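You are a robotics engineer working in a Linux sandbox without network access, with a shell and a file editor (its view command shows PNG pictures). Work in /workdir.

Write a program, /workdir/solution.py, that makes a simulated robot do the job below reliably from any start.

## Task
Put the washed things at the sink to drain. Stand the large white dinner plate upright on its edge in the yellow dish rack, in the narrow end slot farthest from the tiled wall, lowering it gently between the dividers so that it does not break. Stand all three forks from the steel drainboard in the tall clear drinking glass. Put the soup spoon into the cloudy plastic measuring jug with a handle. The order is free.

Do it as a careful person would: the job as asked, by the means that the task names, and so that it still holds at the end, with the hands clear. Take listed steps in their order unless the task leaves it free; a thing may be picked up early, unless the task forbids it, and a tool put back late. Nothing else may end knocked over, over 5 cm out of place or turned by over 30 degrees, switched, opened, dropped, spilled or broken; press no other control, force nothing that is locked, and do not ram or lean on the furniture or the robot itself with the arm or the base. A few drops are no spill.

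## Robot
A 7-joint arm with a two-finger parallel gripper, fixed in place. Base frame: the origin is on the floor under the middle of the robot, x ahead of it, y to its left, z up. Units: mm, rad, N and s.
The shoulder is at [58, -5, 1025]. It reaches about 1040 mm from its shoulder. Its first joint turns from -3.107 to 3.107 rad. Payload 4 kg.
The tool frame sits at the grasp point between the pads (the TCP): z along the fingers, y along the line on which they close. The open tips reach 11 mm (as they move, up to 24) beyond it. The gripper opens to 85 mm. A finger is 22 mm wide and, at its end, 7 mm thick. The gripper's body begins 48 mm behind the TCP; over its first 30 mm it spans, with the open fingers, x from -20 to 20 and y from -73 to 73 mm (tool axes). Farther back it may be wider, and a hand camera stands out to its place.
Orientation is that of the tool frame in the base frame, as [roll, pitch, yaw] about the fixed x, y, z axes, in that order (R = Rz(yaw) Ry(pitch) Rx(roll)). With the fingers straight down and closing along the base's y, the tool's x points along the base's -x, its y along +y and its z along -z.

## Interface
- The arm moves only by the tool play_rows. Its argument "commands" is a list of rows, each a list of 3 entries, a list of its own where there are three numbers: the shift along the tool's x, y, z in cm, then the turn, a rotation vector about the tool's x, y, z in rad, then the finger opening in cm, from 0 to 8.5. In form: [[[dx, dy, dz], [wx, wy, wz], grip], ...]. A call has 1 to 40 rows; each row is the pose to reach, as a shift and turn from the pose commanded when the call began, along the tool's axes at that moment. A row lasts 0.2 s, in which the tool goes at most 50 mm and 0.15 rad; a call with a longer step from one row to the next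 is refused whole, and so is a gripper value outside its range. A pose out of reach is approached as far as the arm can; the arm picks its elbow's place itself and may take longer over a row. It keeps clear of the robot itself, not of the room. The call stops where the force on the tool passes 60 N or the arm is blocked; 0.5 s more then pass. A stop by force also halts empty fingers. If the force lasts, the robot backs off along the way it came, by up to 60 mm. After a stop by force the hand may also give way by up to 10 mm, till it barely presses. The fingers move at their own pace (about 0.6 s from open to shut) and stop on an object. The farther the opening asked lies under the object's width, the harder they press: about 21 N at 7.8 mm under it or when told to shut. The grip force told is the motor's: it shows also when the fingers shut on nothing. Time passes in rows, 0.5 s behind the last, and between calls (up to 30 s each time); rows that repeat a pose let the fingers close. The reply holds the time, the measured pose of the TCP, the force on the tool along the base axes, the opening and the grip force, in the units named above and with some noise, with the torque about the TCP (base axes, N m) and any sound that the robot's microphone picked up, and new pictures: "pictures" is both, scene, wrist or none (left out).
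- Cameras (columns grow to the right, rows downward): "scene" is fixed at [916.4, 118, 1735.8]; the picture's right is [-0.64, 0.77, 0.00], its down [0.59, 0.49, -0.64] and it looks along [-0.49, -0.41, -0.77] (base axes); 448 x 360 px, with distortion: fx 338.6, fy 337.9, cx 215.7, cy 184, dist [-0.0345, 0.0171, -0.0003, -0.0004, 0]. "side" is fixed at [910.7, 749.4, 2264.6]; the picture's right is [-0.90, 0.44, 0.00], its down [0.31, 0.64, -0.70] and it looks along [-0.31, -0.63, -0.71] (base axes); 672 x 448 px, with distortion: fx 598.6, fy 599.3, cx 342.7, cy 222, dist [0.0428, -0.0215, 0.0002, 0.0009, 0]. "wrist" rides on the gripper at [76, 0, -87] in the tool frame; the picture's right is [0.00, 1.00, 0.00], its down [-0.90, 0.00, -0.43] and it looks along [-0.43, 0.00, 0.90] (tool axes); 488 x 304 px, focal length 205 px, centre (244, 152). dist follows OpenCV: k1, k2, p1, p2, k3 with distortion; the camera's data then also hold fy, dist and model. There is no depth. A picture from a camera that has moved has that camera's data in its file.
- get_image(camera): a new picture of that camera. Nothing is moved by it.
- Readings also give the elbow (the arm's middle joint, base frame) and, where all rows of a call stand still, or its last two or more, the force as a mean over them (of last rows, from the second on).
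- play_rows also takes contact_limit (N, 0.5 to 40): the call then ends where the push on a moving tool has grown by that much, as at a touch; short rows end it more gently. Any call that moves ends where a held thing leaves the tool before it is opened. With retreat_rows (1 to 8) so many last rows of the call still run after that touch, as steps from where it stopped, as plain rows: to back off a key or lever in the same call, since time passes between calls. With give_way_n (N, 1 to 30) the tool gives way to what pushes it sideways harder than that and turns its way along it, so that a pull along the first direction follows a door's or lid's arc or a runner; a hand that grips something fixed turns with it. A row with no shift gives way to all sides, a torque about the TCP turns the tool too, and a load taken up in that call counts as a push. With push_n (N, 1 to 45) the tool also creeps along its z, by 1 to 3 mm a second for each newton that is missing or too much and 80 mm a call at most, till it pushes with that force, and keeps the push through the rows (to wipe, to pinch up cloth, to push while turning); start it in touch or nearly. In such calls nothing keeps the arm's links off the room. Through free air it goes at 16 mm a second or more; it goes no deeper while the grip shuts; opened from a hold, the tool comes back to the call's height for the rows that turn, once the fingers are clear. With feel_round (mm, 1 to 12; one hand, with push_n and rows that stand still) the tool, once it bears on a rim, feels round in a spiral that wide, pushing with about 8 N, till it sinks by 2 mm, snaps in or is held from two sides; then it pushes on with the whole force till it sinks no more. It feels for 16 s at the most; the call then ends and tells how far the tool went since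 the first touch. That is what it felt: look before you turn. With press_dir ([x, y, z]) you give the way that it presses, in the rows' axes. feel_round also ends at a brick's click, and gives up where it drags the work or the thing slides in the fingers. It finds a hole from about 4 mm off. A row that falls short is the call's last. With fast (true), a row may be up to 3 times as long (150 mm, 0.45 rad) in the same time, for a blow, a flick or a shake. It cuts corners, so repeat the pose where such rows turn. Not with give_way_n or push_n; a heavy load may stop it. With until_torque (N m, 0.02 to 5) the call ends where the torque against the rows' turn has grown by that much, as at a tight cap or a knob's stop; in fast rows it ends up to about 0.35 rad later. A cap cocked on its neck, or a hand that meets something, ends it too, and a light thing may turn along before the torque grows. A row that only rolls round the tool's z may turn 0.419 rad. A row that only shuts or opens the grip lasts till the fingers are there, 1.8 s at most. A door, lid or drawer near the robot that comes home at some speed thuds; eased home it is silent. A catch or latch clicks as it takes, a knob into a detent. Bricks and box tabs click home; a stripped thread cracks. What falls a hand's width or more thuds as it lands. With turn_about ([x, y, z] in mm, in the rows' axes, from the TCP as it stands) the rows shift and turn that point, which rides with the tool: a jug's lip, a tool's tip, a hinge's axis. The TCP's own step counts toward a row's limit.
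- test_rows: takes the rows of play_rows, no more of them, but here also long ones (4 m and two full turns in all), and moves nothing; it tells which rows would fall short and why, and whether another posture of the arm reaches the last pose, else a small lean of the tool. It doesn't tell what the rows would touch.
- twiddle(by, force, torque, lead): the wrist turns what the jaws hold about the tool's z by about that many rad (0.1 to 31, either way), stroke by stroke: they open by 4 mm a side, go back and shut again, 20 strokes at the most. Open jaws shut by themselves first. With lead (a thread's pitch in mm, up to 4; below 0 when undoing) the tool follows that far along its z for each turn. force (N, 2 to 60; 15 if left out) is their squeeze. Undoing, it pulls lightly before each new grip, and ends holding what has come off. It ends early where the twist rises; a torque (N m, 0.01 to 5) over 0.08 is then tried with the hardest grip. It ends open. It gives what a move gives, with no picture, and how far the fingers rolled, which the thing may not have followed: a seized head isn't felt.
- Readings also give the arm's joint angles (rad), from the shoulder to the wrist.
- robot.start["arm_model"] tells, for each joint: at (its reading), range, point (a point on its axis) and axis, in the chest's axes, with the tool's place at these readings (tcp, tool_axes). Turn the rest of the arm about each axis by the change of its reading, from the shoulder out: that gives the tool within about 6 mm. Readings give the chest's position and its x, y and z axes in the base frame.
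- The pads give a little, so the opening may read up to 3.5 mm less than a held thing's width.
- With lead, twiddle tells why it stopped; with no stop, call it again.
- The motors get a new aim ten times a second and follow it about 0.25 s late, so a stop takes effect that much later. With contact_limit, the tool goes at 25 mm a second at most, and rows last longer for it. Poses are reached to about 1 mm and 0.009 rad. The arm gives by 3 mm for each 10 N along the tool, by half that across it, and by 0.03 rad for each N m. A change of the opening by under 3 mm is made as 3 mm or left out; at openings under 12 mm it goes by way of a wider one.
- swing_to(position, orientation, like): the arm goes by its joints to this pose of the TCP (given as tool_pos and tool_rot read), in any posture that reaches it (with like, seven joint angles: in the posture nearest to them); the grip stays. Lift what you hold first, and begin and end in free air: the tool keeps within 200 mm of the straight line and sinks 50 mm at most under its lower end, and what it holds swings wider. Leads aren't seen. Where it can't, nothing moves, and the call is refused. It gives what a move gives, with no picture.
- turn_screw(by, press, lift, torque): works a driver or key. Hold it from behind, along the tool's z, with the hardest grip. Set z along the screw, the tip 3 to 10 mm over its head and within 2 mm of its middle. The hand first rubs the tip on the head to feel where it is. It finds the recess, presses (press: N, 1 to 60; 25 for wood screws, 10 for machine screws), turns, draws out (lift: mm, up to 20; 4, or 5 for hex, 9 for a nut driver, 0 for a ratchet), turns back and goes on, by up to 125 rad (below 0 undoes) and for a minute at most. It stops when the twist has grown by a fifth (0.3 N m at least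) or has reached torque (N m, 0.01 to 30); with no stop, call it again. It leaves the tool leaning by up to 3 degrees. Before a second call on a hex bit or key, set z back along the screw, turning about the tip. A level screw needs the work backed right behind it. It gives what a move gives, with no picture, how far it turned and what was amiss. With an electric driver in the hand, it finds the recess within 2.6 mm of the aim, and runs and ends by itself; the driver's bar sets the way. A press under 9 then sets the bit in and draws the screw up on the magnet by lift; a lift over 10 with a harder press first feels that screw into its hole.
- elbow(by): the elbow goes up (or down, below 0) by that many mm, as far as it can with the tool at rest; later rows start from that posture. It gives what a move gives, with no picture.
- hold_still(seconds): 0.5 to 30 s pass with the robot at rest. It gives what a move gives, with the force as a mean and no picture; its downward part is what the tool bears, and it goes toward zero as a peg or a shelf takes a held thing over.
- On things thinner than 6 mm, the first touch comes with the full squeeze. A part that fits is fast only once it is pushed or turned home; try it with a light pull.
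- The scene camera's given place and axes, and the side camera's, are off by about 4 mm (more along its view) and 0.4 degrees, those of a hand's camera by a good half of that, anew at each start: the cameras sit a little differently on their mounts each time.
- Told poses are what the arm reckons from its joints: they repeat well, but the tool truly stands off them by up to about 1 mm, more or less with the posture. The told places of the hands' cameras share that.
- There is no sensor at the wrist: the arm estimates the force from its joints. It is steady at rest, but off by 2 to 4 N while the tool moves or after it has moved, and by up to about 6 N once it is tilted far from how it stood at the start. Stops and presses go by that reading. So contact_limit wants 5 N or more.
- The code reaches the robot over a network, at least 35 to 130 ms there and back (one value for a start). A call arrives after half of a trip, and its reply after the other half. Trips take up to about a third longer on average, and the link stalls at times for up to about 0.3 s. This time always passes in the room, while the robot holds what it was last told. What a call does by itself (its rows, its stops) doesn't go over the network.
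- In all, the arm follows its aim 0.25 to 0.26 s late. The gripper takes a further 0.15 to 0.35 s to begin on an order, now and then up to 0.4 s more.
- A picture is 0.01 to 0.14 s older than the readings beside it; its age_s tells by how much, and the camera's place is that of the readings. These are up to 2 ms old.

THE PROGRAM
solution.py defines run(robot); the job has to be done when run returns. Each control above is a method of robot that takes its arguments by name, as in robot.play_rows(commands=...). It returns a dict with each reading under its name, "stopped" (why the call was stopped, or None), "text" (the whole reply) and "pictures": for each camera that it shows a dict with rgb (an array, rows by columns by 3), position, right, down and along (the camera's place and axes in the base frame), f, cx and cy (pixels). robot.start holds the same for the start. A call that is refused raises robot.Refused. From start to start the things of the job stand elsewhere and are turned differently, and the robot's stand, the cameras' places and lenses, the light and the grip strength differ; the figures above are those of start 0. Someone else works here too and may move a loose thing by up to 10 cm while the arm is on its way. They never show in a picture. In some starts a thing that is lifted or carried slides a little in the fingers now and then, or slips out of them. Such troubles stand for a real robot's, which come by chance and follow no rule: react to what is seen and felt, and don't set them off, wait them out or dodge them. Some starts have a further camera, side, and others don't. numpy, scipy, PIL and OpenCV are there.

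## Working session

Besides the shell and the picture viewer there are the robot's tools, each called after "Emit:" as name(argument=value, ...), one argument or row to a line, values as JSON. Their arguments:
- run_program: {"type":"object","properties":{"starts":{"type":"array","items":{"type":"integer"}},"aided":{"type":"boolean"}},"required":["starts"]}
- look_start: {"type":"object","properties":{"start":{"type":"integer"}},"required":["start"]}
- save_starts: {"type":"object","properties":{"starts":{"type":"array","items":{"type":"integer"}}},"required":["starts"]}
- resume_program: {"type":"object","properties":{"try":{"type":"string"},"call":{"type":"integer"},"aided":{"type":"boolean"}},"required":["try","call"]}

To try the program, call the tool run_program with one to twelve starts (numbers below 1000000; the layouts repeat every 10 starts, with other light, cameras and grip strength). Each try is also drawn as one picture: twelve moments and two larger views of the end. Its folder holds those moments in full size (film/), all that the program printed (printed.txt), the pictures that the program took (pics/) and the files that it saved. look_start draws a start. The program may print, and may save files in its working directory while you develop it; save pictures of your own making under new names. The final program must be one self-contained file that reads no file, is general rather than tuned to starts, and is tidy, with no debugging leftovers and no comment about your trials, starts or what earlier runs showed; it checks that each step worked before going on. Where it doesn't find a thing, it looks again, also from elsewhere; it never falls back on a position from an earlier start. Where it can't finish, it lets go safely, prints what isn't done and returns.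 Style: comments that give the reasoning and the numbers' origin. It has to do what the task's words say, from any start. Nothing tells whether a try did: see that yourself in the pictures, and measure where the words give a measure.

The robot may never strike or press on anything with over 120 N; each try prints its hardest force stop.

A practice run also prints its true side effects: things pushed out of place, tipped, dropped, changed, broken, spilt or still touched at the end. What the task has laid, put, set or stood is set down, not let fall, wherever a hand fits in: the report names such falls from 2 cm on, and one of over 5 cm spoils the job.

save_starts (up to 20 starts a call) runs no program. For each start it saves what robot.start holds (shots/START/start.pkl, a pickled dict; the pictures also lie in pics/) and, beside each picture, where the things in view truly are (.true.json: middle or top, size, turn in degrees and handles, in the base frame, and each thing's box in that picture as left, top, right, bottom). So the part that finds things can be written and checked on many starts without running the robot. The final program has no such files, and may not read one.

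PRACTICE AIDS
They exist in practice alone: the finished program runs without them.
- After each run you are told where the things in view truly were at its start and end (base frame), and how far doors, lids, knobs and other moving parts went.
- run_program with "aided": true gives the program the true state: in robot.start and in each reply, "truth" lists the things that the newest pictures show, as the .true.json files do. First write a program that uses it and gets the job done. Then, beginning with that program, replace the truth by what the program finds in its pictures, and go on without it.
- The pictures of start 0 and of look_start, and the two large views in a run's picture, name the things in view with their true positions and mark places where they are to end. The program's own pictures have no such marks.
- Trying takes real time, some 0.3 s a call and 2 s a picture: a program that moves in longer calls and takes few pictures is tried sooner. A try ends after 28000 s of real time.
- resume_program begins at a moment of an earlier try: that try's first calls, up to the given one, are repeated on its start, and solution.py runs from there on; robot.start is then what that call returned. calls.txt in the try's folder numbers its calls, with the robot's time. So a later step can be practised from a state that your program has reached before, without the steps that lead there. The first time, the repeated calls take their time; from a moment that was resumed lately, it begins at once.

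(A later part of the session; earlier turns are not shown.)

```bash
cd /workdir && cat src/00_head.py src/10_sizes.py src/20_plan.py
```

```text
"""Put the washed things at the sink to drain.

The forks go into the glass and the spoon into the jug, heads down; then the
plate is stood in the rack's end slot. The plate comes last because, once
upright, it would be in the arm's way to the glass.

Everything is reckoned in the rack's frame, in mm: the origin lies on the
counter under the rack's middle, x runs along the counter toward the
drainboard, y toward the tiled wall and z up. The rack, the things and their
seat in the fingers are found in pictures. Only sizes are given: those of the
things, the hand and the fittings round the rack, all measured in pictures.
"""
import copy
import itertools
import math
from collections import namedtuple

import cv2
import numpy as np
from scipy import ndimage, optimize
from scipy.spatial.transform import Rotation as Rot

X, Y, Z = np.eye(3)


class Trouble(Exception):
    """A step has not worked; the text says why."""


# --------------------------------------------------------------------------
# Geometry
# --------------------------------------------------------------------------

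def unit(v):
    v = np.asarray(v, float)
    return v / np.linalg.norm(v, axis=-1, keepdims=True)


def level(angle):
    """The horizontal unit vector with this heading."""
    angle = np.asarray(angle, float)
    return np.stack([np.cos(angle), np.sin(angle), 0 * angle], -1)


def turns(axis, angle):
    """Rotation matrices about one unit axis, one for each angle."""
    k = np.cross(np.eye(3), axis)
    angle = np.asarray(angle, float)[..., None, None]
    return np.eye(3) + np.sin(angle) * k + (1 - np.cos(angle)) * (k @ k)


def pose(origin=(0, 0, 0), turn=np.eye(3)):
    """4 x 4 poses from origins and rotation matrices (either may be a stack)."""
    origin, turn = np.asarray(origin, float), np.asarray(turn, float)
    out = np.zeros(np.broadcast_shapes(origin.shape[:-1], turn.shape[:-2]) + (4, 4))
    out[..., :3, :3], out[..., :3, 3], out[..., 3, 3] = turn, origin, 1
    return out


def axes(z, x):
    """The rotation with this z axis and with its x axis as near to x as can be."""
    z = unit(z)
    y = unit(np.cross(z, x))
    return np.stack([np.cross(y, z), y, np.broadcast_to(z, y.shape)], -1)


def place(where, points):
    """Points given in a pose's own frame, in the outer frame."""
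    return np.asarray(points, float) @ np.swapaxes(where[..., :3, :3], -1, -2) + where[..., None, :3, 3]


def shifted(where, shift):
    return pose(shift) @ where


def between(first, last, count):
    """Poses on the straight way from first to last, without the first."""
    share = np.arange(1, count + 1)[:, None] / count
    turn = Rot.from_matrix(first[:3, :3].T @ last[:3, :3]).as_rotvec()
    return pose(first[:3, 3] + share * (last[:3, 3] - first[:3, 3]),
                first[:3, :3] @ Rot.from_rotvec(share * turn).as_matrix())


def apart(first, last):
    """Distance and angle between two poses."""
    return (np.linalg.norm(last[:3, 3] - first[:3, 3]),
            Rot.from_matrix(first[:3, :3].T @ last[:3, :3]).magnitude())


inverse = np.linalg.inv


# --------------------------------------------------------------------------
# Sizes
# --------------------------------------------------------------------------

COUNTER = 850       # its height over the floor

# The rack: a square crate with two rows of hoops as dividers.
RACK_HALF, RACK_WALL, RACK_TOP, RACK_FLOOR = 227.5, 10, 100, 11
HOOP_X, HOOP_PITCH, HOOP_THICK, HOOP_TOP = (47, 157), 52, 8, 79
HOOP_Y = HOOP_PITCH * np.arange(-3.5, 4)
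SLOT_BACK = HOOP_Y[1] - HOOP_THICK / 2      # the face of the hoop behind the end slot

# The drainboard, from the rack to the dishwasher and from its lip to the splashback.
BOARD_X, BOARD_Y = (RACK_HALF, 685), (-248, 315)

# The plate's own frame: the middle of its rim's upper edge, z out of the dish.
PLATE_RADIUS, PLATE_DEPTH, PLATE_FOOT = 125, 28, 76
RIM_SLOPE = math.radians(28)
PLATE = namedtuple("Plate", "name")("plate")

Vessel = namedtuple("Vessel", "name foot mouth height floor")
GLASS = Vessel("glass", 23, 30, 150, 11)
JUG = Vessel("jug", 38, 43, 130, 7)

# Cutlery as it lies, in its own frame: x toward the head, z up from the board.
# Each station gives x, half the width and the height of the upper face.
Cutlery = namedtuple("Cutlery", "name stations vessel")
FORK = Cutlery("fork", np.array([(-98.5, 3, 2), (-92.5, 9.3, 2.7), (1, 3.5, 14.7), (22, 4.2, 9.5),
                                 (37, 12, 3.4), (50, 12.5, 2.8), (70, 12, 2.5), (98.5, 10.8, 7.5)]), GLASS)
SPOON = Cutlery("spoon", np.array([(-96, 3, 2), (-89, 9.3, 3.3), (6, 3.3, 14.7), (29, 4.5, 9.5),
                                   (39, 14, 8.5), (58, 20, 8.5), (82, 16, 10), (96.5, 4, 11)]), JUG)

# A piece that has slipped out may land face down. It then rests on its neck and its
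# tip, with the handle 2 degrees up.
CUTLERY = [FORK, SPOON] + [
    Cutlery("upturned " + name, stations @ [(1, 0, -0.035), (0, 1, 0), (0, 0, -1)] + 17 * Z, vessel)
    for name, stations, vessel in (FORK, SPOON)]

Thing = namedtuple("Thing", "kind where")


def profile(kind, x):
    """Half width and height of a piece of cutlery at x."""
    return tuple(np.interp(x, kind.stations[:, 0], kind.stations[:, k]) for k in (1, 2))


def cutlery_balls(kind):
    """Spheres (x, y, z, radius) that cover a piece of cutlery."""
    x = np.linspace(kind.stations[0, 0] + 6, kind.stations[-1, 0] - 6, 12)
    half, top = profile(kind, x)
    return np.column_stack([x, 0 * x, top - 1, np.maximum(half, 7)])


def plate_balls():
    """Spheres that cover the plate's rim and foot."""
    ring = level(np.arange(24) * math.pi / 12)
    return np.vstack([np.column_stack([(PLATE_RADIUS - 4) * ring - 4 * Z, np.full(24, 5)]),
                      np.column_stack([PLATE_FOOT * ring[::2] - (PLATE_DEPTH - 5) * Z, np.full(12, 5)])])


def finger_tip(gap):
    """How far the tips reach past the TCP. The fingers swing on links of 57 mm,
    which gives the told 11 mm when open and 24 mm when shut."""
    return 24 + 57.15 * (math.sqrt(1 - (gap / 114.3 - 0.103) ** 2) - 0.9947)


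PAD_BALLS, FINGER_BALLS = 12, 32


def hand_balls(gap):
    """Spheres that cover the hand, in the tool's frame; those of the pads come first."""
    tip = finger_tip(gap)
    sides = list(itertools.product((-1, 1), (-1, 1)))
    balls = [(7 * a, b * (gap / 2 + 3.5), tip - back, 4.5) for a, b in sides for back in (4.5, 16, 28)]
    heel, knuckle = np.array([gap / 2 + 20, tip - 46]), np.array([55 + min(gap, 30) / 4, -65 - 0.27 * gap])
    for y, z in [(gap / 2 + 8, tip - 42), heel, (heel + knuckle) / 2, knuckle]:
        balls += [(8 * a, b * y, z, 10) for a, b in sides]
    balls += [(0, side * 22, z, radius) for side in (-1, 1) for z, radius in ((-68, 22), (-92, 26))]
    balls += [(0, 0, z, 42) for z in range(-125, -300, -35)]
    balls += [(-44, 0, -102, 25), (56, 0, -113, 14), (84, 0, -100, 26)]     # plug box, strut, camera
    balls += [(60, y, -152, 23) for y in (-26, 0, 26)]                      # the arm's vision module
    return np.array(balls, float)


# --------------------------------------------------------------------------
# Kinematics and obstacles
# --------------------------------------------------------------------------

class Chain:
    """The arm's kinematics from the told arm model, for many postures at once."""

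    def __init__(self, start, from_base):
        model = start["arm_model"]
        chest = from_base @ pose(start["chest position"], np.transpose(start["chest axes"]))
        self.low, self.high = np.array(model["range"]).T
        self.points = place(chest, model["point"] + [model["tcp"]])
        self.axes = unit(model["axis"] @ chest[:3, :3].T)
        tool = Rot.from_matrix(chest[:3, :3] @ np.transpose(model["tool_axes"])).as_matrix()
        # From here on the model is that of the arm with all joints at zero, straight up.
        self.points, links = self.links(-np.array(model["at"]))
        self.axes = np.einsum("jab,jb->ja", links, self.axes)
        self.tool = links[6] @ tool

    def links(self, q):
        """The joints' points (and the TCP), and how each link is turned."""
        turn, links = np.eye(3), []
        points = [np.broadcast_to(self.points[0], q.shape[:-1] + (3,))]
        for j in range(q.shape[-1]):
            turn = turn @ turns(self.axes[j], q[..., j])
            links.append(turn)
            points.append(points[-1] + turn @ (self.points[j + 1] - self.points[j]))
        return np.stack(points, -2), np.stack(links, -3)

    def pose(self, q):
        points, links = self.links(q)
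        return pose(points[..., 7, :], links[..., 6, :, :] @ self.tool)

    def solve(self, tool, swivel, branch):
        """Postures for tool poses, with the third joint at swivel and the sixth of
        the sign branch. Also how far each stays from the joints' ends (below 0: none)."""
        turn = tool[..., :3, :3] @ self.tool.T
        wrist = tool[..., :3, 3] + turn @ (self.points[5] - self.points[7])
        ahead = np.cross(self.axes[1], self.axes[0])
        reach = (wrist - self.points[1]) @ axes(self.axes[0], ahead)
        upper, fore = (np.linalg.norm(self.points[j + 2] - self.points[j]) for j in (1, 3))
        # A first guess as if the joints' axes met; Newton's steps take up their offsets.
        q = np.zeros(np.broadcast_shapes(reach.shape[:-1], np.shape(swivel), np.shape(branch)) + (5,))
        q[..., 2] = swivel
        q[..., 3] = np.arccos(np.clip(((reach ** 2).sum(-1) - upper ** 2 - fore ** 2) / (2 * upper * fore),
                                      -0.95, 0.98))
        out, up = fore * np.sin(q[..., 3]), upper + fore * np.cos(q[..., 3])
        out, aside = out * np.cos(q[..., 2]), -out * np.sin(q[..., 2])
        q[..., 1] = np.arccos(np.clip(reach[..., 2] / np.hypot(up, out), -1, 1)) - np.arctan2(out, up)
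        q[..., 0] = (np.arctan2(reach[..., 1], reach[..., 0])
                     - np.arctan2(aside, up * np.sin(q[..., 1]) + out * np.cos(q[..., 1])))
        for _ in range(4):
            points, links = self.links(q)
            rates = np.stack([np.cross(links[..., j, :, :] @ self.axes[j], points[..., 5, :] - points[..., j, :])
                              for j in (0, 1, 3)], -2)
            step = np.linalg.solve(rates @ np.swapaxes(rates, -1, -2) + 10 * np.eye(3),
                                   rates @ (wrist - points[..., 5, :])[..., None])
            q[..., [0, 1, 3]] += np.clip(step[..., 0], -0.3, 0.3)
        # The three wrist joints are the z-y-z Euler angles of the turn that remains.
        points, links = self.links(q)
        basis = axes(self.axes[4], np.cross(self.axes[5], self.axes[4]))
        m = basis.T @ np.swapaxes(links[..., 3, :, :], -1, -2) @ turn @ basis
        hand = [np.arctan2(branch * m[..., 1, 2], branch * m[..., 0, 2]),
                branch * np.arccos(np.clip(m[..., 2, 2], -1, 1)),
                np.sign(self.axes[6] @ self.axes[4]) * np.arctan2(branch * m[..., 2, 1], -branch * m[..., 2, 0])]
        q = np.concatenate([q[..., :4], np.stack(hand, -1)], -1)
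        spare = np.minimum(q - self.low, self.high - q).min(-1)
        return q, np.where(np.linalg.norm(points[..., 5, :] - wrist, axis=-1) < 1.5, spare, -1.0)


# An obstacle is a function that gives points' distances from it.

def box(x, y, z):
    low, high = np.array([x, y, z], float).T

    def distance(points):
        out = np.abs(points - (low + high) / 2) - (high - low) / 2
        return np.linalg.norm(np.maximum(out, 0), axis=-1) + np.minimum(out.max(-1), 0)
    return distance


def rod(first, last, radius):
    first, span = np.asarray(first, float), np.subtract(last, first)

    def distance(points):
        off = points - first
        share = np.clip((off * span).sum(-1) / (span * span).sum(-1), 0, 1)
        return np.linalg.norm(off - share[..., None] * span, axis=-1) - radius
    return distance


def drum(where, radius, low, high):
    """A cylinder about a pose's z axis."""
    def distance(points):
        own = (points - where[:3, 3]) @ where[:3, :3]
        out = np.hypot(own[..., 0], own[..., 1]) - radius
        over = np.maximum(own[..., 2] - high, low - own[..., 2])
        return np.hypot(np.maximum(out, 0), np.maximum(over, 0)) + np.minimum(np.maximum(out, over), 0)
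    return distance


def hoops(points):
    """The obstacle that the rack's dividers make, each taken as a solid slab."""
    y = points[..., 1]
    nearest = np.clip(np.round((y - HOOP_Y[0]) / HOOP_PITCH), 0, len(HOOP_Y) - 1) * HOOP_PITCH + HOOP_Y[0]
    own = np.stack([np.abs(points[..., 0]), y - nearest, points[..., 2]], -1)
    return box(HOOP_X, (-HOOP_THICK / 2, HOOP_THICK / 2), (0, HOOP_TOP))(own)


def fittings():
    """What stands fixed round the rack."""
    inner = RACK_HALF - RACK_WALL
    whole, high = (-RACK_HALF, RACK_HALF), (0, RACK_TOP)
    bar = [(660, 290, 525), (660, 282, 350), (660, -393, 118), (1200, -393, 118)]
    spray = [(0, 0, 1000), (-6, -40, 790), (-147, 187, 517), (-140, 180, 330)]
    return {
        "counter": [box((-1500, BOARD_X[1]), (BOARD_Y[0] - 5, 400), (-850, 0))],
        "wall": [box((-1500, 1500), (BOARD_Y[1], 900), (-850, 2000))],
        "dishwasher": [box((BOARD_X[1], 1400), (-330, 400), (-850, 580))]
        + [rod(a, b, 14) for a, b in zip(bar, bar[1:])],
        "tap": [rod(a, b, 45) for a, b in zip(spray, spray[1:])] + [box((-450, -90), (130, 400), (0, 330))],
        "rack": [box(whole, side, high) for side in ((-RACK_HALF, -inner), (inner, RACK_HALF))]
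        + [box(side, whole, high) for side in ((-RACK_HALF, -inner), (inner, RACK_HALF))],
        "hoops": [hoops],
    }


def travel(first, last):
    """The cost of a swing between two postures."""
    return 0.5 * np.linalg.norm(last - first, axis=-1)


class Planner:
    """Finds postures and ways that keep the arm, the hand and its load off the obstacles."""

    # Elbow up or swung up to 90 degrees aside, each with both ways to bend the wrist.
    SWIVEL, BRANCH = (grid.ravel() for grid in np.meshgrid(np.linspace(-1.6, 1.6, 9), (1, -1)))

    # Loose things may be moved unseen, so swings keep above the tallest of them.
    LOOSE = staticmethod(box((-RACK_HALF, BOARD_X[1]), BOARD_Y, (0, GLASS.height - 10)))

    def __init__(self, chain):
        self.chain = chain
        self.obstacles = fittings()
        self.random = np.random.default_rng(0)

    def room(self, points, radii, skip=()):
        """The least distance of each set of spheres from the obstacles."""
        least = np.full(points.shape[:-2], np.inf)
        for name, parts in self.obstacles.items():
            if name not in skip:
                for distance in parts:
                    least = np.minimum(least, (distance(points) - radii).min(-1))
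        return least

    def hand_room(self, tool, balls, skip=()):
        return self.room(place(tool, balls[:, :3]), balls[:, 3], skip)

    def swing_room(self, tool, balls):
        points = place(tool, balls[:, :3])
        return np.minimum(self.room(points, balls[:, 3]), (self.LOOSE(points) - balls[:, 3]).min(-1))

    def arm_room(self, q, balls):
        """The room that the arm's links have, and that the hand has from them."""
        points, links = self.chain.links(q)
        base, shoulder, elbow, wrist = (points[..., j, None, :] for j in (0, 1, 3, 5))
        share = np.linspace(0, 1, 6)[:, None]
        spots = np.concatenate([shoulder + share[2:] * (elbow - shoulder), elbow + share[1:] * (wrist - elbow)], -2)
        # The links are 45 mm in radius and the joints 55; the arm sets its elbow up
        # to 30 mm off the place asked for.
        radii = np.array([65, 70, 78, 85, 72, 64, 58, 54, 55])
        hand = place(pose(points[..., 7, :], links[..., 6, :, :] @ self.chain.tool), balls[:, :3])
        own = np.minimum(rod(base - 200 * Z, shoulder, 65)(hand), rod(shoulder, elbow, 65)(hand))
        return np.minimum(self.room(spots, radii), (own - balls[:, 3]).min(-1))

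    def postures(self, tools, balls):
        """Postures in which the arm can follow ways of the tool by rows.

        tools holds some ways of equally many poses each. Returns, for each posture
        found, the way's number, the joint angles along it and a cost for awkwardness."""
        q, spare = self.chain.solve(tools[:, None], self.SWIVEL[:, None], self.BRANCH[:, None])
        spare = spare.min(-1)
        bend = np.abs(q[..., 5]).min(-1)
        # A straight wrist or elbow makes joints race, and so does a jump between two poses.
        fine = ((spare > 0.06) & (bend > 0.25) & (q[..., 3].min(-1) > 0.35) & (q[..., 1].min(-1) > -0.45)
                & (np.abs(np.diff(q, axis=2)).max((2, 3), initial=0) < 0.7))
        way, q, spare, bend = np.nonzero(fine)[0], q[fine], spare[fine], bend[fine]
        room = self.arm_room(q, balls).min(-1)
        cost = (0.6 * np.abs(q[:, 0, 2]) + 6 * np.maximum(0.3 - spare, 0) + 3 * np.maximum(0.6 - bend, 0)
                + np.maximum(40 - room, 0) / 20)
        return way[room > 10], q[room > 10], cost[room > 10]

    def route(self, first, last, balls, allowed=None):
        """Postures to swing through from first to last: straight if that is free, else
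        by way of one or two postures drawn at random. allowed may rule out tool poses."""
        def room(q):
            tool = self.chain.pose(q)
            least = np.minimum(self.swing_room(tool, balls), self.arm_room(q, balls))
            return least if allowed is None else np.where(allowed(tool), least, -1)

        ends = room(np.array([first, last]))

        def free(a, b):
            q = np.linspace(a, b, 2 + int(np.abs(b - a).max() / 0.03))
            # 25 mm of room is wanted, but an end may be tighter, and so may the way near it.
            wanted = np.minimum(25, np.minimum(ends[0] - 2 + 40 * np.abs(q - first).max(1),
                                               ends[1] - 2 + 40 * np.abs(q - last).max(1)))
            return all((room(q[part]) >= wanted[part]).all() for part in (slice(2, None, 5), slice(None)))

        if free(first, last):
            return [last]
        for spread in (0.25, 0.5, 0.9):
            via = (first + self.random.uniform(0, 1, (500, 1)) * (last - first)
                   + spread * self.random.normal(size=(500, 7)) * (0.6, 0.6, 0.6, 0.8, 1, 1, 1))
            via = np.clip(via, self.chain.low + 0.1, self.chain.high - 0.1)
            via = via[(room(via) > 30) & (via[:, 1] > -0.5) & (via[:, 3] > 0.3)]
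            via = via[np.argsort(np.linalg.norm(via - first, axis=1) + np.linalg.norm(via - last, axis=1))][:50]
            heads, tails = [], []
            for q in via:
                head, tail = free(first, q), free(q, last)
                if head and tail:
                    return [q, last]
                heads += [q] * head
                tails += [q] * tail
            for a, b in itertools.product(heads[:8], tails[:8]):
                if free(a, b):
                    return [a, b, last]
        return None
```

```bash
cd /workdir && cat src/30_arm.py src/40_view.py src/50_fit.py
```

```text
# --------------------------------------------------------------------------
# Moving the robot
# --------------------------------------------------------------------------

class Arm:
    """The robot's controls and readings in the rack's frame."""

    def __init__(self, robot, rack):
        self.robot = robot
        self.reply = robot.start
        self.opening = min(85, robot.start["finger_gap"])
        self.load = np.zeros((0, 4))        # spheres that cover what is held, in the tool's frame
        self.to_base = rack
        self.planner = Planner(Chain(robot.start, inverse(rack)))
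        self.aim = self.tool

    def reframe(self, rack):
        """Go over to a better known frame of the rack."""
        self.aim = inverse(rack) @ self.to_base @ self.aim
        self.to_base = rack
        self.planner.chain = Chain(self.robot.start, inverse(rack))

    @property
    def tool(self):
        turn = Rot.from_euler("xyz", self.reply["tool_rot"]).as_matrix()
        return inverse(self.to_base) @ pose(self.reply["tool_pos"], turn)

    @property
    def joints(self):
        return np.array(self.reply["joint angles"])

    @property
    def gap(self):
        return self.reply["finger_gap"]

    @property
    def force(self):
        return self.reply.get("mean force", self.reply["contact_force"]) @ self.to_base[:3, :3]

    @property
    def balls(self):
        return np.vstack([hand_balls(self.gap), self.load])

    def play(self, poses, **options):
        """One row for each pose. Returns whether the tool has come to the last one."""
        for k in range(0, len(poses), 40):
            steps = inverse(self.aim) @ poses[k:k + 40]
            rows = [[(step[:3, 3] / 10).tolist(), Rot.from_matrix(step[:3, :3]).as_rotvec().tolist(),
                     float(self.opening) / 10] for step in steps]
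            self.reply = self.robot.play_rows(commands=rows, **options)
            self.aim = poses[k + len(rows) - 1]
            off, askew = apart(self.aim, self.tool)
            if self.reply["stopped"] or "out of reach" in self.reply["text"] or off > 12 or askew > 0.1:
                self.aim = self.tool
                return False
        return True

    def line(self, *goals, step=20, rest=1, **options):
        """Go straight through the goals by so many mm a row (and 0.005 rad for each mm)."""
        poses = [self.aim[None]]
        for goal in goals:
            far, angle = apart(poses[-1][-1], goal)
            poses.append(between(poses[-1][-1], goal, max(1, math.ceil(max(far, angle / 0.005) / step))))
        return self.play(np.concatenate(poses[1:] + [goals[-1][None]] * rest), **options)

    def grip(self, opening):
        self.opening = opening
        self.play(self.aim[None])

    def swing(self, q, allowed=None):
        """Go to a posture by the joints, round the obstacles. Returns whether that worked."""
        chain = self.planner.chain
        route = self.planner.route(self.joints, q, self.balls, allowed)
        for goal in route or ():
            # Short swings keep the arm's own way close to the one that was checked.
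            count = 1 + int(np.abs(goal - self.joints).max() / 0.9)
            for posture in np.linspace(self.joints, goal, count + 1)[1:]:
                tool = chain.pose(posture)
                base = self.to_base @ tool
                try:
                    self.reply = self.robot.swing_to(
                        position=base[:3, 3].tolist(), like=posture.tolist(),
                        orientation=Rot.from_matrix(base[:3, :3]).as_euler("xyz").tolist())
                except self.robot.Refused:
                    return False
                if self.reply["stopped"] or apart(tool, self.tool)[0] > 12:
                    self.aim = self.tool
                    return False
                self.aim = tool
        return route is not None

    def reach(self, ways, costs=0.0, allowed=None, onward=None):
        """Swing to the beginning of the handiest of these ways of the tool, with an eye
        to the posture that comes after. Returns the way's number, or None."""
        free = self.planner.swing_room(ways[:, 0], self.balls) > 15
        free = np.nonzero(free if allowed is None else free & allowed(ways[:, 0]))[0]
        way, q, cost = self.planner.postures(ways[free], self.balls)
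        cost = cost + np.broadcast_to(costs, len(ways))[free[way]] + travel(self.joints, q[:, 0])
        if onward is not None:
            cost = cost + travel(q[:, -1], onward)
        for k in np.argsort(cost)[:6]:
            if self.swing(q[k, 0], allowed):
                return free[way[k]]
        return None

    def look(self, camera="wrist"):
        picture = self.robot.get_image(camera=camera)["pictures"][camera]
        return View(picture, self.to_base, self.gap if camera == "wrist" else None)


# --------------------------------------------------------------------------
# Pictures
# --------------------------------------------------------------------------

CAMERA = pose((76, 0, -87), axes((-0.43, 0, 0.9), Y))       # the hand camera in the tool's frame


def blur(image, sigma):
    return cv2.GaussianBlur(image, (0, 0), sigma)


def sample(image, pixels):
    """An image's values between its pixels; zero outside it."""
    flat = np.asarray(pixels, np.float32).reshape(-1, 2)
    rows = np.zeros((len(flat) // 1024 + 1, 1024, 2), np.float32)
    rows.reshape(-1, 2)[:len(flat)] = flat
    values = cv2.remap(image, rows, None, cv2.INTER_LINEAR).reshape((-1,) + image.shape[2:])
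    return values[:len(flat)].reshape(pixels.shape[:-1] + image.shape[2:])


def edge_field(rgb):
    """For each pixel, how clear an edge it lies on and which way that runs.

    Steel and glass show now brighter and now darker than their ground, so the field
    holds the gradient with its angle doubled: a step either way and a thin line all
    count alike. It is scaled by the gradients nearby and by the grain, so that a faint
    edge on a smooth ground counts nearly as much as a strong one."""
    image = blur(np.sqrt(rgb + 4), 0.6)
    across, down = (cv2.Scharr(image, -1, *order) for order in ((1, 0), (0, 1)))
    parts = np.stack([across ** 2 - down ** 2, 2 * across * down, across ** 2 + down ** 2], -1).sum(2)
    parts = blur(parts, 0.7)
    grain = np.percentile(parts[..., 2], 25)
    return 1.4 * parts[..., :2] / (parts[..., 2] + blur(parts[..., 2], 3) + 2 * grain + 1e-3)[..., None]


class View:
    """A picture with its camera's pose. For the hand camera, gap is the fingers' opening
    and mount the shift, in the tool's frame, from its told to its true place."""

    def __init__(self, picture, gap=None, mount=np.zeros(3)):
        self.picture, self.gap = picture, gap
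        self.rgb = picture["rgb"].astype(np.float32)
        self.focal = np.array([picture["f"], picture.get("fy", picture["f"])])
        # Pixel k spans k to k + 1 in the told model, so its middle is half a pixel on.
        self.centre = np.array([picture["cx"], picture["cy"]]) - 0.5
        self.dist = picture.get("dist")
        self.camera = pose(picture["position"], axes(picture["along"], picture["right"]))
        self.tool = self.camera @ inverse(CAMERA)
        self.camera = shifted(self.camera, self.tool[:3, :3] @ mount)
        self.edges = edge_field(self.rgb)
        self.clear = np.zeros(self.rgb.shape[:2], np.float32)       # 1 where nothing known hides the view
        self.clear[2:-2, 2:-2] = 1
        if gap is not None:
            self.hide(carried(self.tool, hand_balls(gap)[:FINGER_BALLS]))

    def within(self, frame):
        """The same view with its poses given in another frame."""
        view = copy.copy(self)
        view.camera, view.tool = inverse(frame) @ self.camera, inverse(frame) @ self.tool
        view.clear = self.clear.copy()
        return view

    @property
    def eye(self):
        return self.camera[:3, 3]

    @property
    def yellow(self):
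        """The rack's colour has next to no blue in it, in any light."""
        red, green, blue = np.moveaxis(blur(self.rgb, 0.7), -1, 0)
        return (np.minimum(red, green) > 1.8 * blue + 10).astype(np.float32)

    def point(self, pixels, height):
        """Where pixels' rays meet a level plane."""
        rays = np.insert((pixels - self.centre) / self.focal, 2, 1, -1) @ self.camera[:3, :3].T
        return self.eye + rays * (height - self.eye[2]) / rays[..., 2:]

    def pixels(self, points):
        own = (points - self.eye) @ self.camera[:3, :3]
        flat = own[..., :2] / np.maximum(own[..., 2:], 1e-3)
        if self.dist is not None:
            square = np.minimum((flat ** 2).sum(-1, keepdims=True), 2)
            flat = flat * (1 + square * (self.dist[0] + square * self.dist[1]))
        return np.clip(flat * self.focal + self.centre, -1e4, 1e4)

    def hide(self, balls):
        """Rule out what lies behind these spheres."""
        around = level(np.arange(12) * math.pi / 6)
        for ball in balls[(balls[:, :3] - self.eye) @ self.camera[:3, 2] > 2 * balls[:, 3]]:
            ring = ball[:3] + ball[3] * around @ axes(ball[:3] - self.eye, self.camera[:3, 0]).T
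            cv2.fillConvexPoly(self.clear, np.round(self.pixels(ring)).astype(np.int32), 0)

    def evidence(self, points, tangents):
        """For points of an outline: how well an edge runs along it there, from -1 to 1
        (0 where it is hidden), and whether it is in view."""
        pixels = self.pixels(points)
        dx, dy = np.moveaxis(self.pixels(points + tangents) - pixels, -1, 0)
        edges, clear = sample(self.edges, pixels), sample(self.clear, pixels)
        match = (edges[..., 0] * (dy ** 2 - dx ** 2) - edges[..., 1] * 2 * dx * dy) / (dx ** 2 + dy ** 2 + 1e-9)
        return match * clear, clear


# --------------------------------------------------------------------------
# Outlines, and fitting them to pictures
# --------------------------------------------------------------------------

def strokes(lines, step):
    """Points along polylines and the direction at each, as an array (2, points, 3). Even a
    short piece gets three points, since it is such ends that fix a long thing's place."""
    found = []
    for line in lines:
        line = np.asarray(line, float)
        for first, last in zip(line, line[1:]):
            count = max(3, round(np.linalg.norm(last - first) / step))
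            found += [(first + (k + 0.5) / count * (last - first), unit(last - first)) for k in range(count)]
    return np.swapaxes(found, 0, 1)


def circle(radius, z, count):
    out = level(np.arange(count) * 2 * math.pi / count)
    return np.array([radius * out + z * Z, np.cross(Z, out)])


def cutlery_outline(kind):
    side = kind.stations
    lines = [np.vstack([side[::-1] * (1, -1, 1), side])]
    if "fork" in kind.name:     # the inner tines, and the roots of the three slots
        lines += [[(x, y, profile(kind, x)[1]) for x in (52, 72, 97)] for y in (-3.4, 3.4)]
        lines += [[(50, y + side, profile(kind, 50)[1]) for side in (-2, 2)] for y in (-6.8, 0, 6.8)]
    else:
        lines += [[side[-1], side[-1] * (1, -1, 1)]]
    return strokes(lines, 7)


RIM_POINTS = 180


def rack_outline():
    """The upper edges of the walls (RIM_POINTS) and of the hoops."""
    square = np.array([(1, 1), (-1, 1), (-1, -1), (1, -1), (1, 1)])
    lines = [np.column_stack([half * square, np.full(5, RACK_TOP)]) for half in (RACK_HALF, RACK_HALF - RACK_WALL)]
    lines += [[(side * x, y + face, HOOP_TOP) for x in HOOP_X]
              for side in (-1, 1) for y in HOOP_Y for face in (-HOOP_THICK / 2, HOOP_THICK / 2)]
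    return strokes(lines, 20)


def rigid(outline):
    """A shape is a function that gives the outline at some poses as seen from an eye."""
    return lambda wheres, eye: (place(wheres, outline[0]), outline[1] @ np.swapaxes(wheres[..., :3, :3], -1, -2))


def vessel_shape(vessel):
    """The rim, the foot and the two lines at which the wall turns away from the eye."""
    rings = np.concatenate([circle(vessel.mouth - 0.7, vessel.height, 40), circle(vessel.foot, 2, 12)], 1)
    share = np.linspace(0.08, 0.92, 14)[:, None]

    def shape(wheres, eye):
        foot = wheres[..., :3, 3]
        off = eye - foot
        wide = vessel.foot + (vessel.mouth - vessel.foot) * off[..., 2] / vessel.height
        half = np.arccos(np.minimum(wide / np.hypot(off[..., 0], off[..., 1]), 1))
        points, tangents = ([part] for part in rigid(rings)(wheres, eye))
        for side in (-1, 1):
            out = level(np.arctan2(off[..., 1], off[..., 0]) + side * half)[..., None, :]
            rise = (vessel.mouth - vessel.foot) * out + vessel.height * Z
            points.append(foot[..., None, :] + vessel.foot * out + share * rise)
            tangents.append(np.broadcast_to(unit(rise), points[-1].shape))
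        return np.concatenate(points, -2), np.concatenate(tangents, -2)
    return shape


def plate_shape(wheres, eye):
    """The outline of the bead in which the plate's rim ends."""
    points, tangents = rigid(circle(PLATE_RADIUS - 2, -4.7, 72))(wheres, eye)
    out = unit(np.cross(tangents, points - eye))
    out *= np.sign((out * (points - points.mean(-2, keepdims=True))).sum(-1, keepdims=True))
    return points + 1.7 * out, tangents


SHAPES = {"glass": vessel_shape(GLASS), "jug": vessel_shape(JUG),
          "plate": plate_shape, "rack": rigid(rack_outline()),
          **{kind.name: rigid(cutlery_outline(kind)) for kind in CUTLERY}}


def support(views, shape, wheres):
    """How much of a shape's outline the views show as edges, at each of some poses: about
    0.7 for a plain thing and 0 by chance. What is hardly in view can score only little."""
    total, seen = 0, 0
    for view in views:
        match, clear = view.evidence(*shape(wheres, view.eye))
        total, seen = total + match.mean(-1), seen + clear.mean(-1)
    return total / (seen + 0.25)


def nudges(steps, count):
    """Small moves on a grid: steps holds one for each of x, y, z and the turns about them."""
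    ticks = [np.linspace(-1, 1, count) * (count // 2) * step if step else [0] for step in steps]
    grid = np.array(list(itertools.product(*ticks)), float)
    return pose(grid[:, :3], Rot.from_rotvec(grid[:, 3:]).as_matrix())


def climb(score, where, steps, count=3):
    """The best pose near where, and its score: first from a grid of count steps along each
    of the pose's own axes, then by ever smaller steps."""
    for share in (1, 0.6, 0.6, 0.35, 0.35, 0.2, 0.1):
        tries = where @ nudges(share * np.array(steps), count)
        scores = score(tries)
        where, count = tries[np.argmax(scores)], 3
    return where, scores.max()


def fit(views, thing, steps, count=3):
    """A thing at its best fitting pose nearby, and the support for that."""
    where, score = climb(lambda wheres: support(views, SHAPES[thing.kind.name], wheres), thing.where, steps, count)
    return Thing(thing.kind, where), score
```

```bash
cd /workdir && cat src/60_find.py src/70_ways.py
```

```text
# --------------------------------------------------------------------------
# Finding things
# --------------------------------------------------------------------------

def find_mount(views):
    """How far the hand camera sits off its told place, from where the open fingers show.

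    Along its view that can be 8 mm, too much for the rim of a plate. What the camera is
    turned by, about 0.2 degrees, goes into this shift and leaves 1 mm at the board."""
    lines = [[(x, side * y, z) for x, y, z in line] for side in (-1, 1) for line in (
        [(-10.7, 42.5, -25), (-10.7, 42.5, 7)], [(-8, 42.5, 11.1), (8, 42.5, 11.1)],
        [(10.5, 44.2, 7), (10.5, 44.2, -25.5), (10.5, 49.4, -25.5), (10.5, 49.4, 7)])]
    fingers = rigid(strokes(lines, 2.5))
    view = views[0].within(views[0].tool)
    view.edges = np.mean([other.edges for other in views], 0)     # only the hand stays put
    view.clear[:] = 1
    turn = pose(turn=CAMERA[:3, :3])
    found, score = climb(lambda wheres: support([view], fingers, wheres @ inverse(turn)),
                         turn, (0.7, 0.7, 1.5, 0, 0, 0), 21)
    return -found[:3, 3] if score > 0.4 else np.zeros(3)


def rack_score(views, wheres):
    """The edges of walls and hoops fix the rack's place. Hoops and floor repeat, so the
    colour decides among look-alikes: all of the rim in view has to be yellow."""
    rim = SHAPES["rack"](wheres, None)[0][..., :RIM_POINTS:4, :]
    stray = [sample(view.clear * (1 - ndimage.grey_dilation(view.yellow, 3)), view.pixels(rim)) for view in views]
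    return support(views, SHAPES["rack"], wheres) - 0.3 * np.mean(stray, (0, -1))


def find_rack(view):
    """The rack's pose in the base frame, to about a centimetre, and its score."""
    count, blobs, stats, _ = cv2.connectedComponentsWithStats(ndimage.grey_closing(view.yellow, 15).astype(np.uint8))
    found = [(None, 0)]
    for k in 1 + np.nonzero(stats[1:, cv2.CC_STAT_AREA] > 3000)[0]:
        points = view.point(np.argwhere(blobs == k)[::5, ::-1], COUNTER + RACK_TOP / 2)
        # Nearly all edges of the crate run along its sides.
        headings = np.radians(np.arange(0, 180, 1.0))
        votes = np.array([(np.maximum(view.evidence(points, level(a))[0], 0) ** 6).sum() for a in headings])
        heading = headings[np.argmax(votes[:90] + votes[90:])]
        # The crate is square. The robot stands before the drainboard, which tells the sides apart.
        starts = pose(np.median(points, 0) - RACK_TOP / 2 * Z, turns(Z, heading + np.arange(4) * math.pi / 2))
        start = starts[np.argmax(inverse(starts)[:, :3, 3] @ (1, -2, 0))]
        rack = climb(lambda wheres: rack_score([view], wheres), start, (4, 4, 0, 0, 0, 0), 91)[0]
        found.append(climb(lambda wheres: rack_score([view], wheres), rack, (3, 3, 0, 0, 0, 0.008), 11))
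    return max(found, key=lambda rack: rack[1])


def refit_rack(views, reach):
    """The rack's pose within reach (mm) of where the views' frame has it, and its score."""
    return climb(lambda wheres: rack_score(views, wheres), np.eye(4), (3, 3, 0, 0, 0, 0.008), 2 * (reach // 3) + 1)


def grid(xs, ys, step, z=0):
    x, y = np.meshgrid(np.arange(*xs, step), np.arange(*ys, step))
    return np.stack([x, y, np.full(x.shape, z)], -1).astype(float)


def peaks(scores, apart, count):
    """The indices of the highest local maxima."""
    found = np.argwhere(scores == ndimage.maximum_filter(scores, apart))
    return [tuple(index) for index in found[np.argsort(-scores[tuple(found.T)])[:count]]]


def find_pieces(views):
    """The cutlery that lies on the board.

    The views' edges are pooled on a plan of the board and searched for handles at all
    headings. Each find is then tried as a whole fork and spoon, either way up."""
    plan = grid(BOARD_X, (BOARD_Y[0] - 20, BOARD_Y[1]), 2, 7)
    seen = 0.5 + sum(view.evidence(plan, X)[1] for view in views)
    pooled = [(sum(view.evidence(plan, way)[0] for view in views) / seen).astype(np.float32)
              for way in (X, unit(X + Y))]
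    points, tangents = strokes([[(-52, side * 9.3, 0), (45, side * 3.5, 0)] for side in (-1, 1)]
                               + [[(-52, -9.3, 0), (-58, 0, 0), (-52, 9.3, 0)]], 2)
    headings = np.radians(np.arange(0, 360, 4))
    scores = np.zeros((len(headings),) + seen.shape, np.float32)
    for score, heading in zip(scores, headings):
        x, y = (30 + np.round(points @ turns(Z, heading).T / 2).astype(int)).T[:2]
        doubled = 2 * (heading + np.arctan2(tangents[:, 1], tangents[:, 0]))
        for field, weights in zip(pooled, (np.cos(doubled), np.sin(doubled))):
            kernel = np.zeros((61, 61), np.float32)
            np.add.at(kernel, (y, x), weights)
            score += cv2.filter2D(field, -1, kernel, borderType=cv2.BORDER_CONSTANT)
    fits = []
    for k, row, column in peaks(scores, (15, 9, 9), 20):
        where = pose(plan[row, column] * (1, 1, 0), turns(Z, headings[k])) @ pose(40 * X)
        fits += [fit(views, Thing(kind, where), (4, 1.5, 0, 0, 0, 0.02), 7) for kind in CUTLERY]
    pieces = []
    for piece, score in sorted(fits, key=lambda found: -found[1]):
        spine = place(piece.where, np.linspace(-90, 90, 10)[:, None] * X)
        if all((rod(*place(other.where, [-95 * X, 95 * X]), 12)(spine) < 0).mean() < 0.35 for other, _ in pieces):
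            pieces.append((piece, score))
    return pieces, fits


def find_plate(views):
    """The plate as it lies on the rack or on the board, and its score."""
    spots = np.array([grid((-150, BOARD_X[1] - 100), (-180, BOARD_Y[1] - 100), 5, z)
                      for z in (PLATE_DEPTH, HOOP_TOP + PLATE_DEPTH - 10, HOOP_TOP + PLATE_DEPTH)])
    scores = np.array([support(views, plate_shape, pose(layer)) for layer in spots])
    fits = [fit(views, Thing(PLATE, pose(spots[index])), (4, 4, 4, 0.04, 0.04, 0), 7)
            for index in peaks(scores, (3, 9, 9), 4)]
    return max(fits, key=lambda found: found[1])


def refit_held(view, thing):
    """A held thing's seat in the tool's frame, and its score.

    Between the pads it can slide and turn in their plane. A picture tells a turn from a
    slide toward the camera but poorly, so each slide costs a little: 3 mm a twentieth of
    a good score. That leaves a fork's tip uncertain by 2 mm."""
    view = view.within(view.tool)
    pads = pose(12 * Z)
    own = inverse(pads) @ thing.where

    def score(wheres):
        slide = ((wheres[..., :3, 3] - pads[:3, 3]) ** 2).sum(-1)
        return support([view], SHAPES[thing.kind.name], wheres @ own) - 0.003 * slide

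    where = climb(score, pads, (1.2, 0, 1.2, 0, 0.02, 0), 17)[0]
    where, best = climb(score, where, (0.8, 0.6, 0.8, 0.012, 0.008, 0.012), 5)
    return Thing(thing.kind, where @ own), best




# --------------------------------------------------------------------------
# Grips and ways
# --------------------------------------------------------------------------

HOVER = 200         # the TCP's height between swings and descents: the pads clear the glass
PLATE_OPENING = 22  # 8 mm to spare on either side of the rim

Grip = namedtuple("Grip", "tool opening width cost")        # tool: in the piece's frame


def grip_on(kind, x, lean, roll=0, side=1, cost=0.0):
    """A grip across a lying piece at x, with the open pads' lowest corner on the board.

    The fingers point toward the head by lean and sideways by roll (degrees). The
    camera is over the head for side 1 and over the handle for side -1."""
    lean, (half, top) = math.radians(lean), profile(kind, x)
    opening = 2 * half + (9 if roll else 14)
    turn = turns(X, math.radians(roll)) @ axes(X * math.sin(lean) - Z * math.cos(lean), side * X)
    height = 11 * abs(turn[2, 0]) + (opening / 2 + 7) * abs(turn[2, 1])
    tips = np.array([x + 8 * math.sin(lean), (height + 1 - top) * turn[1, 2] / turn[2, 2], height])
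    return Grip(pose(tips - finger_tip(opening) * turn[:, 2], turn), opening, 2 * half, cost)


def stowing_grips(kind):
    """Grips 160 mm from the tip, which can then reach the floor of the glass. The more
    the hand leans, the more its camera shows of the piece and of the vessel below it."""
    return [grip_on(kind, -60, lean, cost=(42 - lean) / 15) for lean in (42, 35, 28, 21, 14, 7, 0)]


def shifting_grips(kind):
    """Grips for getting a piece out of a tight place. A rolled hand has one pad off
    the board, so it can only take the piece where that arches high enough."""
    places = ((-80, [0]), (-60, [0]), (-30, [0, 12, -12]), (-3, [0, 10, -10, 18, -18, 25, -25]))
    return [grip_on(kind, x, lean, roll, side, abs(x) / 60 + abs(lean) / 40 + (roll / 14) ** 2)
            for x, rolls in places for roll in rolls for lean in (0, 18, -18, 36, -36) for side in (1, -1)]


def descents(tools):
    """Ways down to tool poses near the board: for each the upright one, then for each
    the one along the fingers. The last 25 mm are upright in both."""
    tools = np.concatenate([tools, tools])
    out = -tools[:, :3, 2]
    out[:len(tools) // 2] = Z
    rise = out * ((HOVER - 25 - tools[:, 2, 3]) / out[:, 2])[:, None]
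    shifts = np.linspace(1, 0, 7)[:, None] * rise[:, None] + 25 * Z
    return pose(np.concatenate([shifts, 0 * shifts[:, :1]], 1)) @ tools[:, None]


def insertion(kind, centre, heading, lift):
    """Poses of a piece from over its vessel's mouth down to lift above its floor.

    The tip keeps to the near side and the handle leans away from the hand, toward
    heading. So each piece comes to rest on the far rim, clear of the next one's way."""
    vessel, far = kind.vessel, level(heading)
    tip = np.array([kind.stations[-1, 0], 0, kind.stations[-1, 2] - 1])
    near, tilt = (12, 8) if vessel is GLASS else (16, 16)
    poses = []
    for height, share in ((225, 0.3), (vessel.height + 12, 0.4), (vessel.height / 2, 0.8),
                          (vessel.floor + lift, 1)):
        angle = math.radians(share * tilt)
        turn = axes(Z * math.sin(angle) - far * math.cos(angle), -Z)
        poses.append(pose(centre - share * near * far + height * Z - turn @ tip, turn))
    return np.array(poses)


def gazes(eyes, spot, headings, aside=0.0):
    """Tool poses with the hand camera at the eyes and spot in the upper part of its
    picture, which the fingers leave free; aside (rad) puts it off the middle column."""
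    gaze = pose(CAMERA[:3, 3], turns(X, aside) @ axes((-0.25, 0, 0.97), X))
    return pose(eyes, axes(spot - eyes, level(headings))) @ inverse(gaze)


def over_board(points):
    """Whether a thing that slipped out here would fall on the drainboard."""
    return ((points[..., 0] > BOARD_X[0] + 30) & (points[..., 1] > BOARD_Y[0] + 15))


def plate_grip(azimuth, pitch):
    """The tool on the plate's rim, in the plate's frame. It points inward and down by
    pitch, and the TCP lies 11 mm within the edge, half way through the 5 mm thick rim."""
    out = level(azimuth)
    return pose((PLATE_RADIUS - 11) * out - 8.4 * Z,
                axes(-out * math.cos(pitch) - Z * math.sin(pitch), np.cross(out, Z)))


def hanging(heading, pitch, x, y, load):
    """The tool over x, y with its load 25 mm above the rack. Its x axis stays level,
    so that the plate's weight never twists it between the pads."""
    ahead = level(heading)
    turn = axes(ahead * math.cos(pitch) - Z * math.sin(pitch), np.cross(Z, ahead))
    return pose((x, y, RACK_TOP + 25 - (load[:, :3] @ turn[2] - load[:, 3]).min()), turn)


def carried(where, balls):
    """A thing's spheres in the frame in which where is given."""
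    return np.column_stack([place(where, balls[:, :3]), balls[:, 3]])
```

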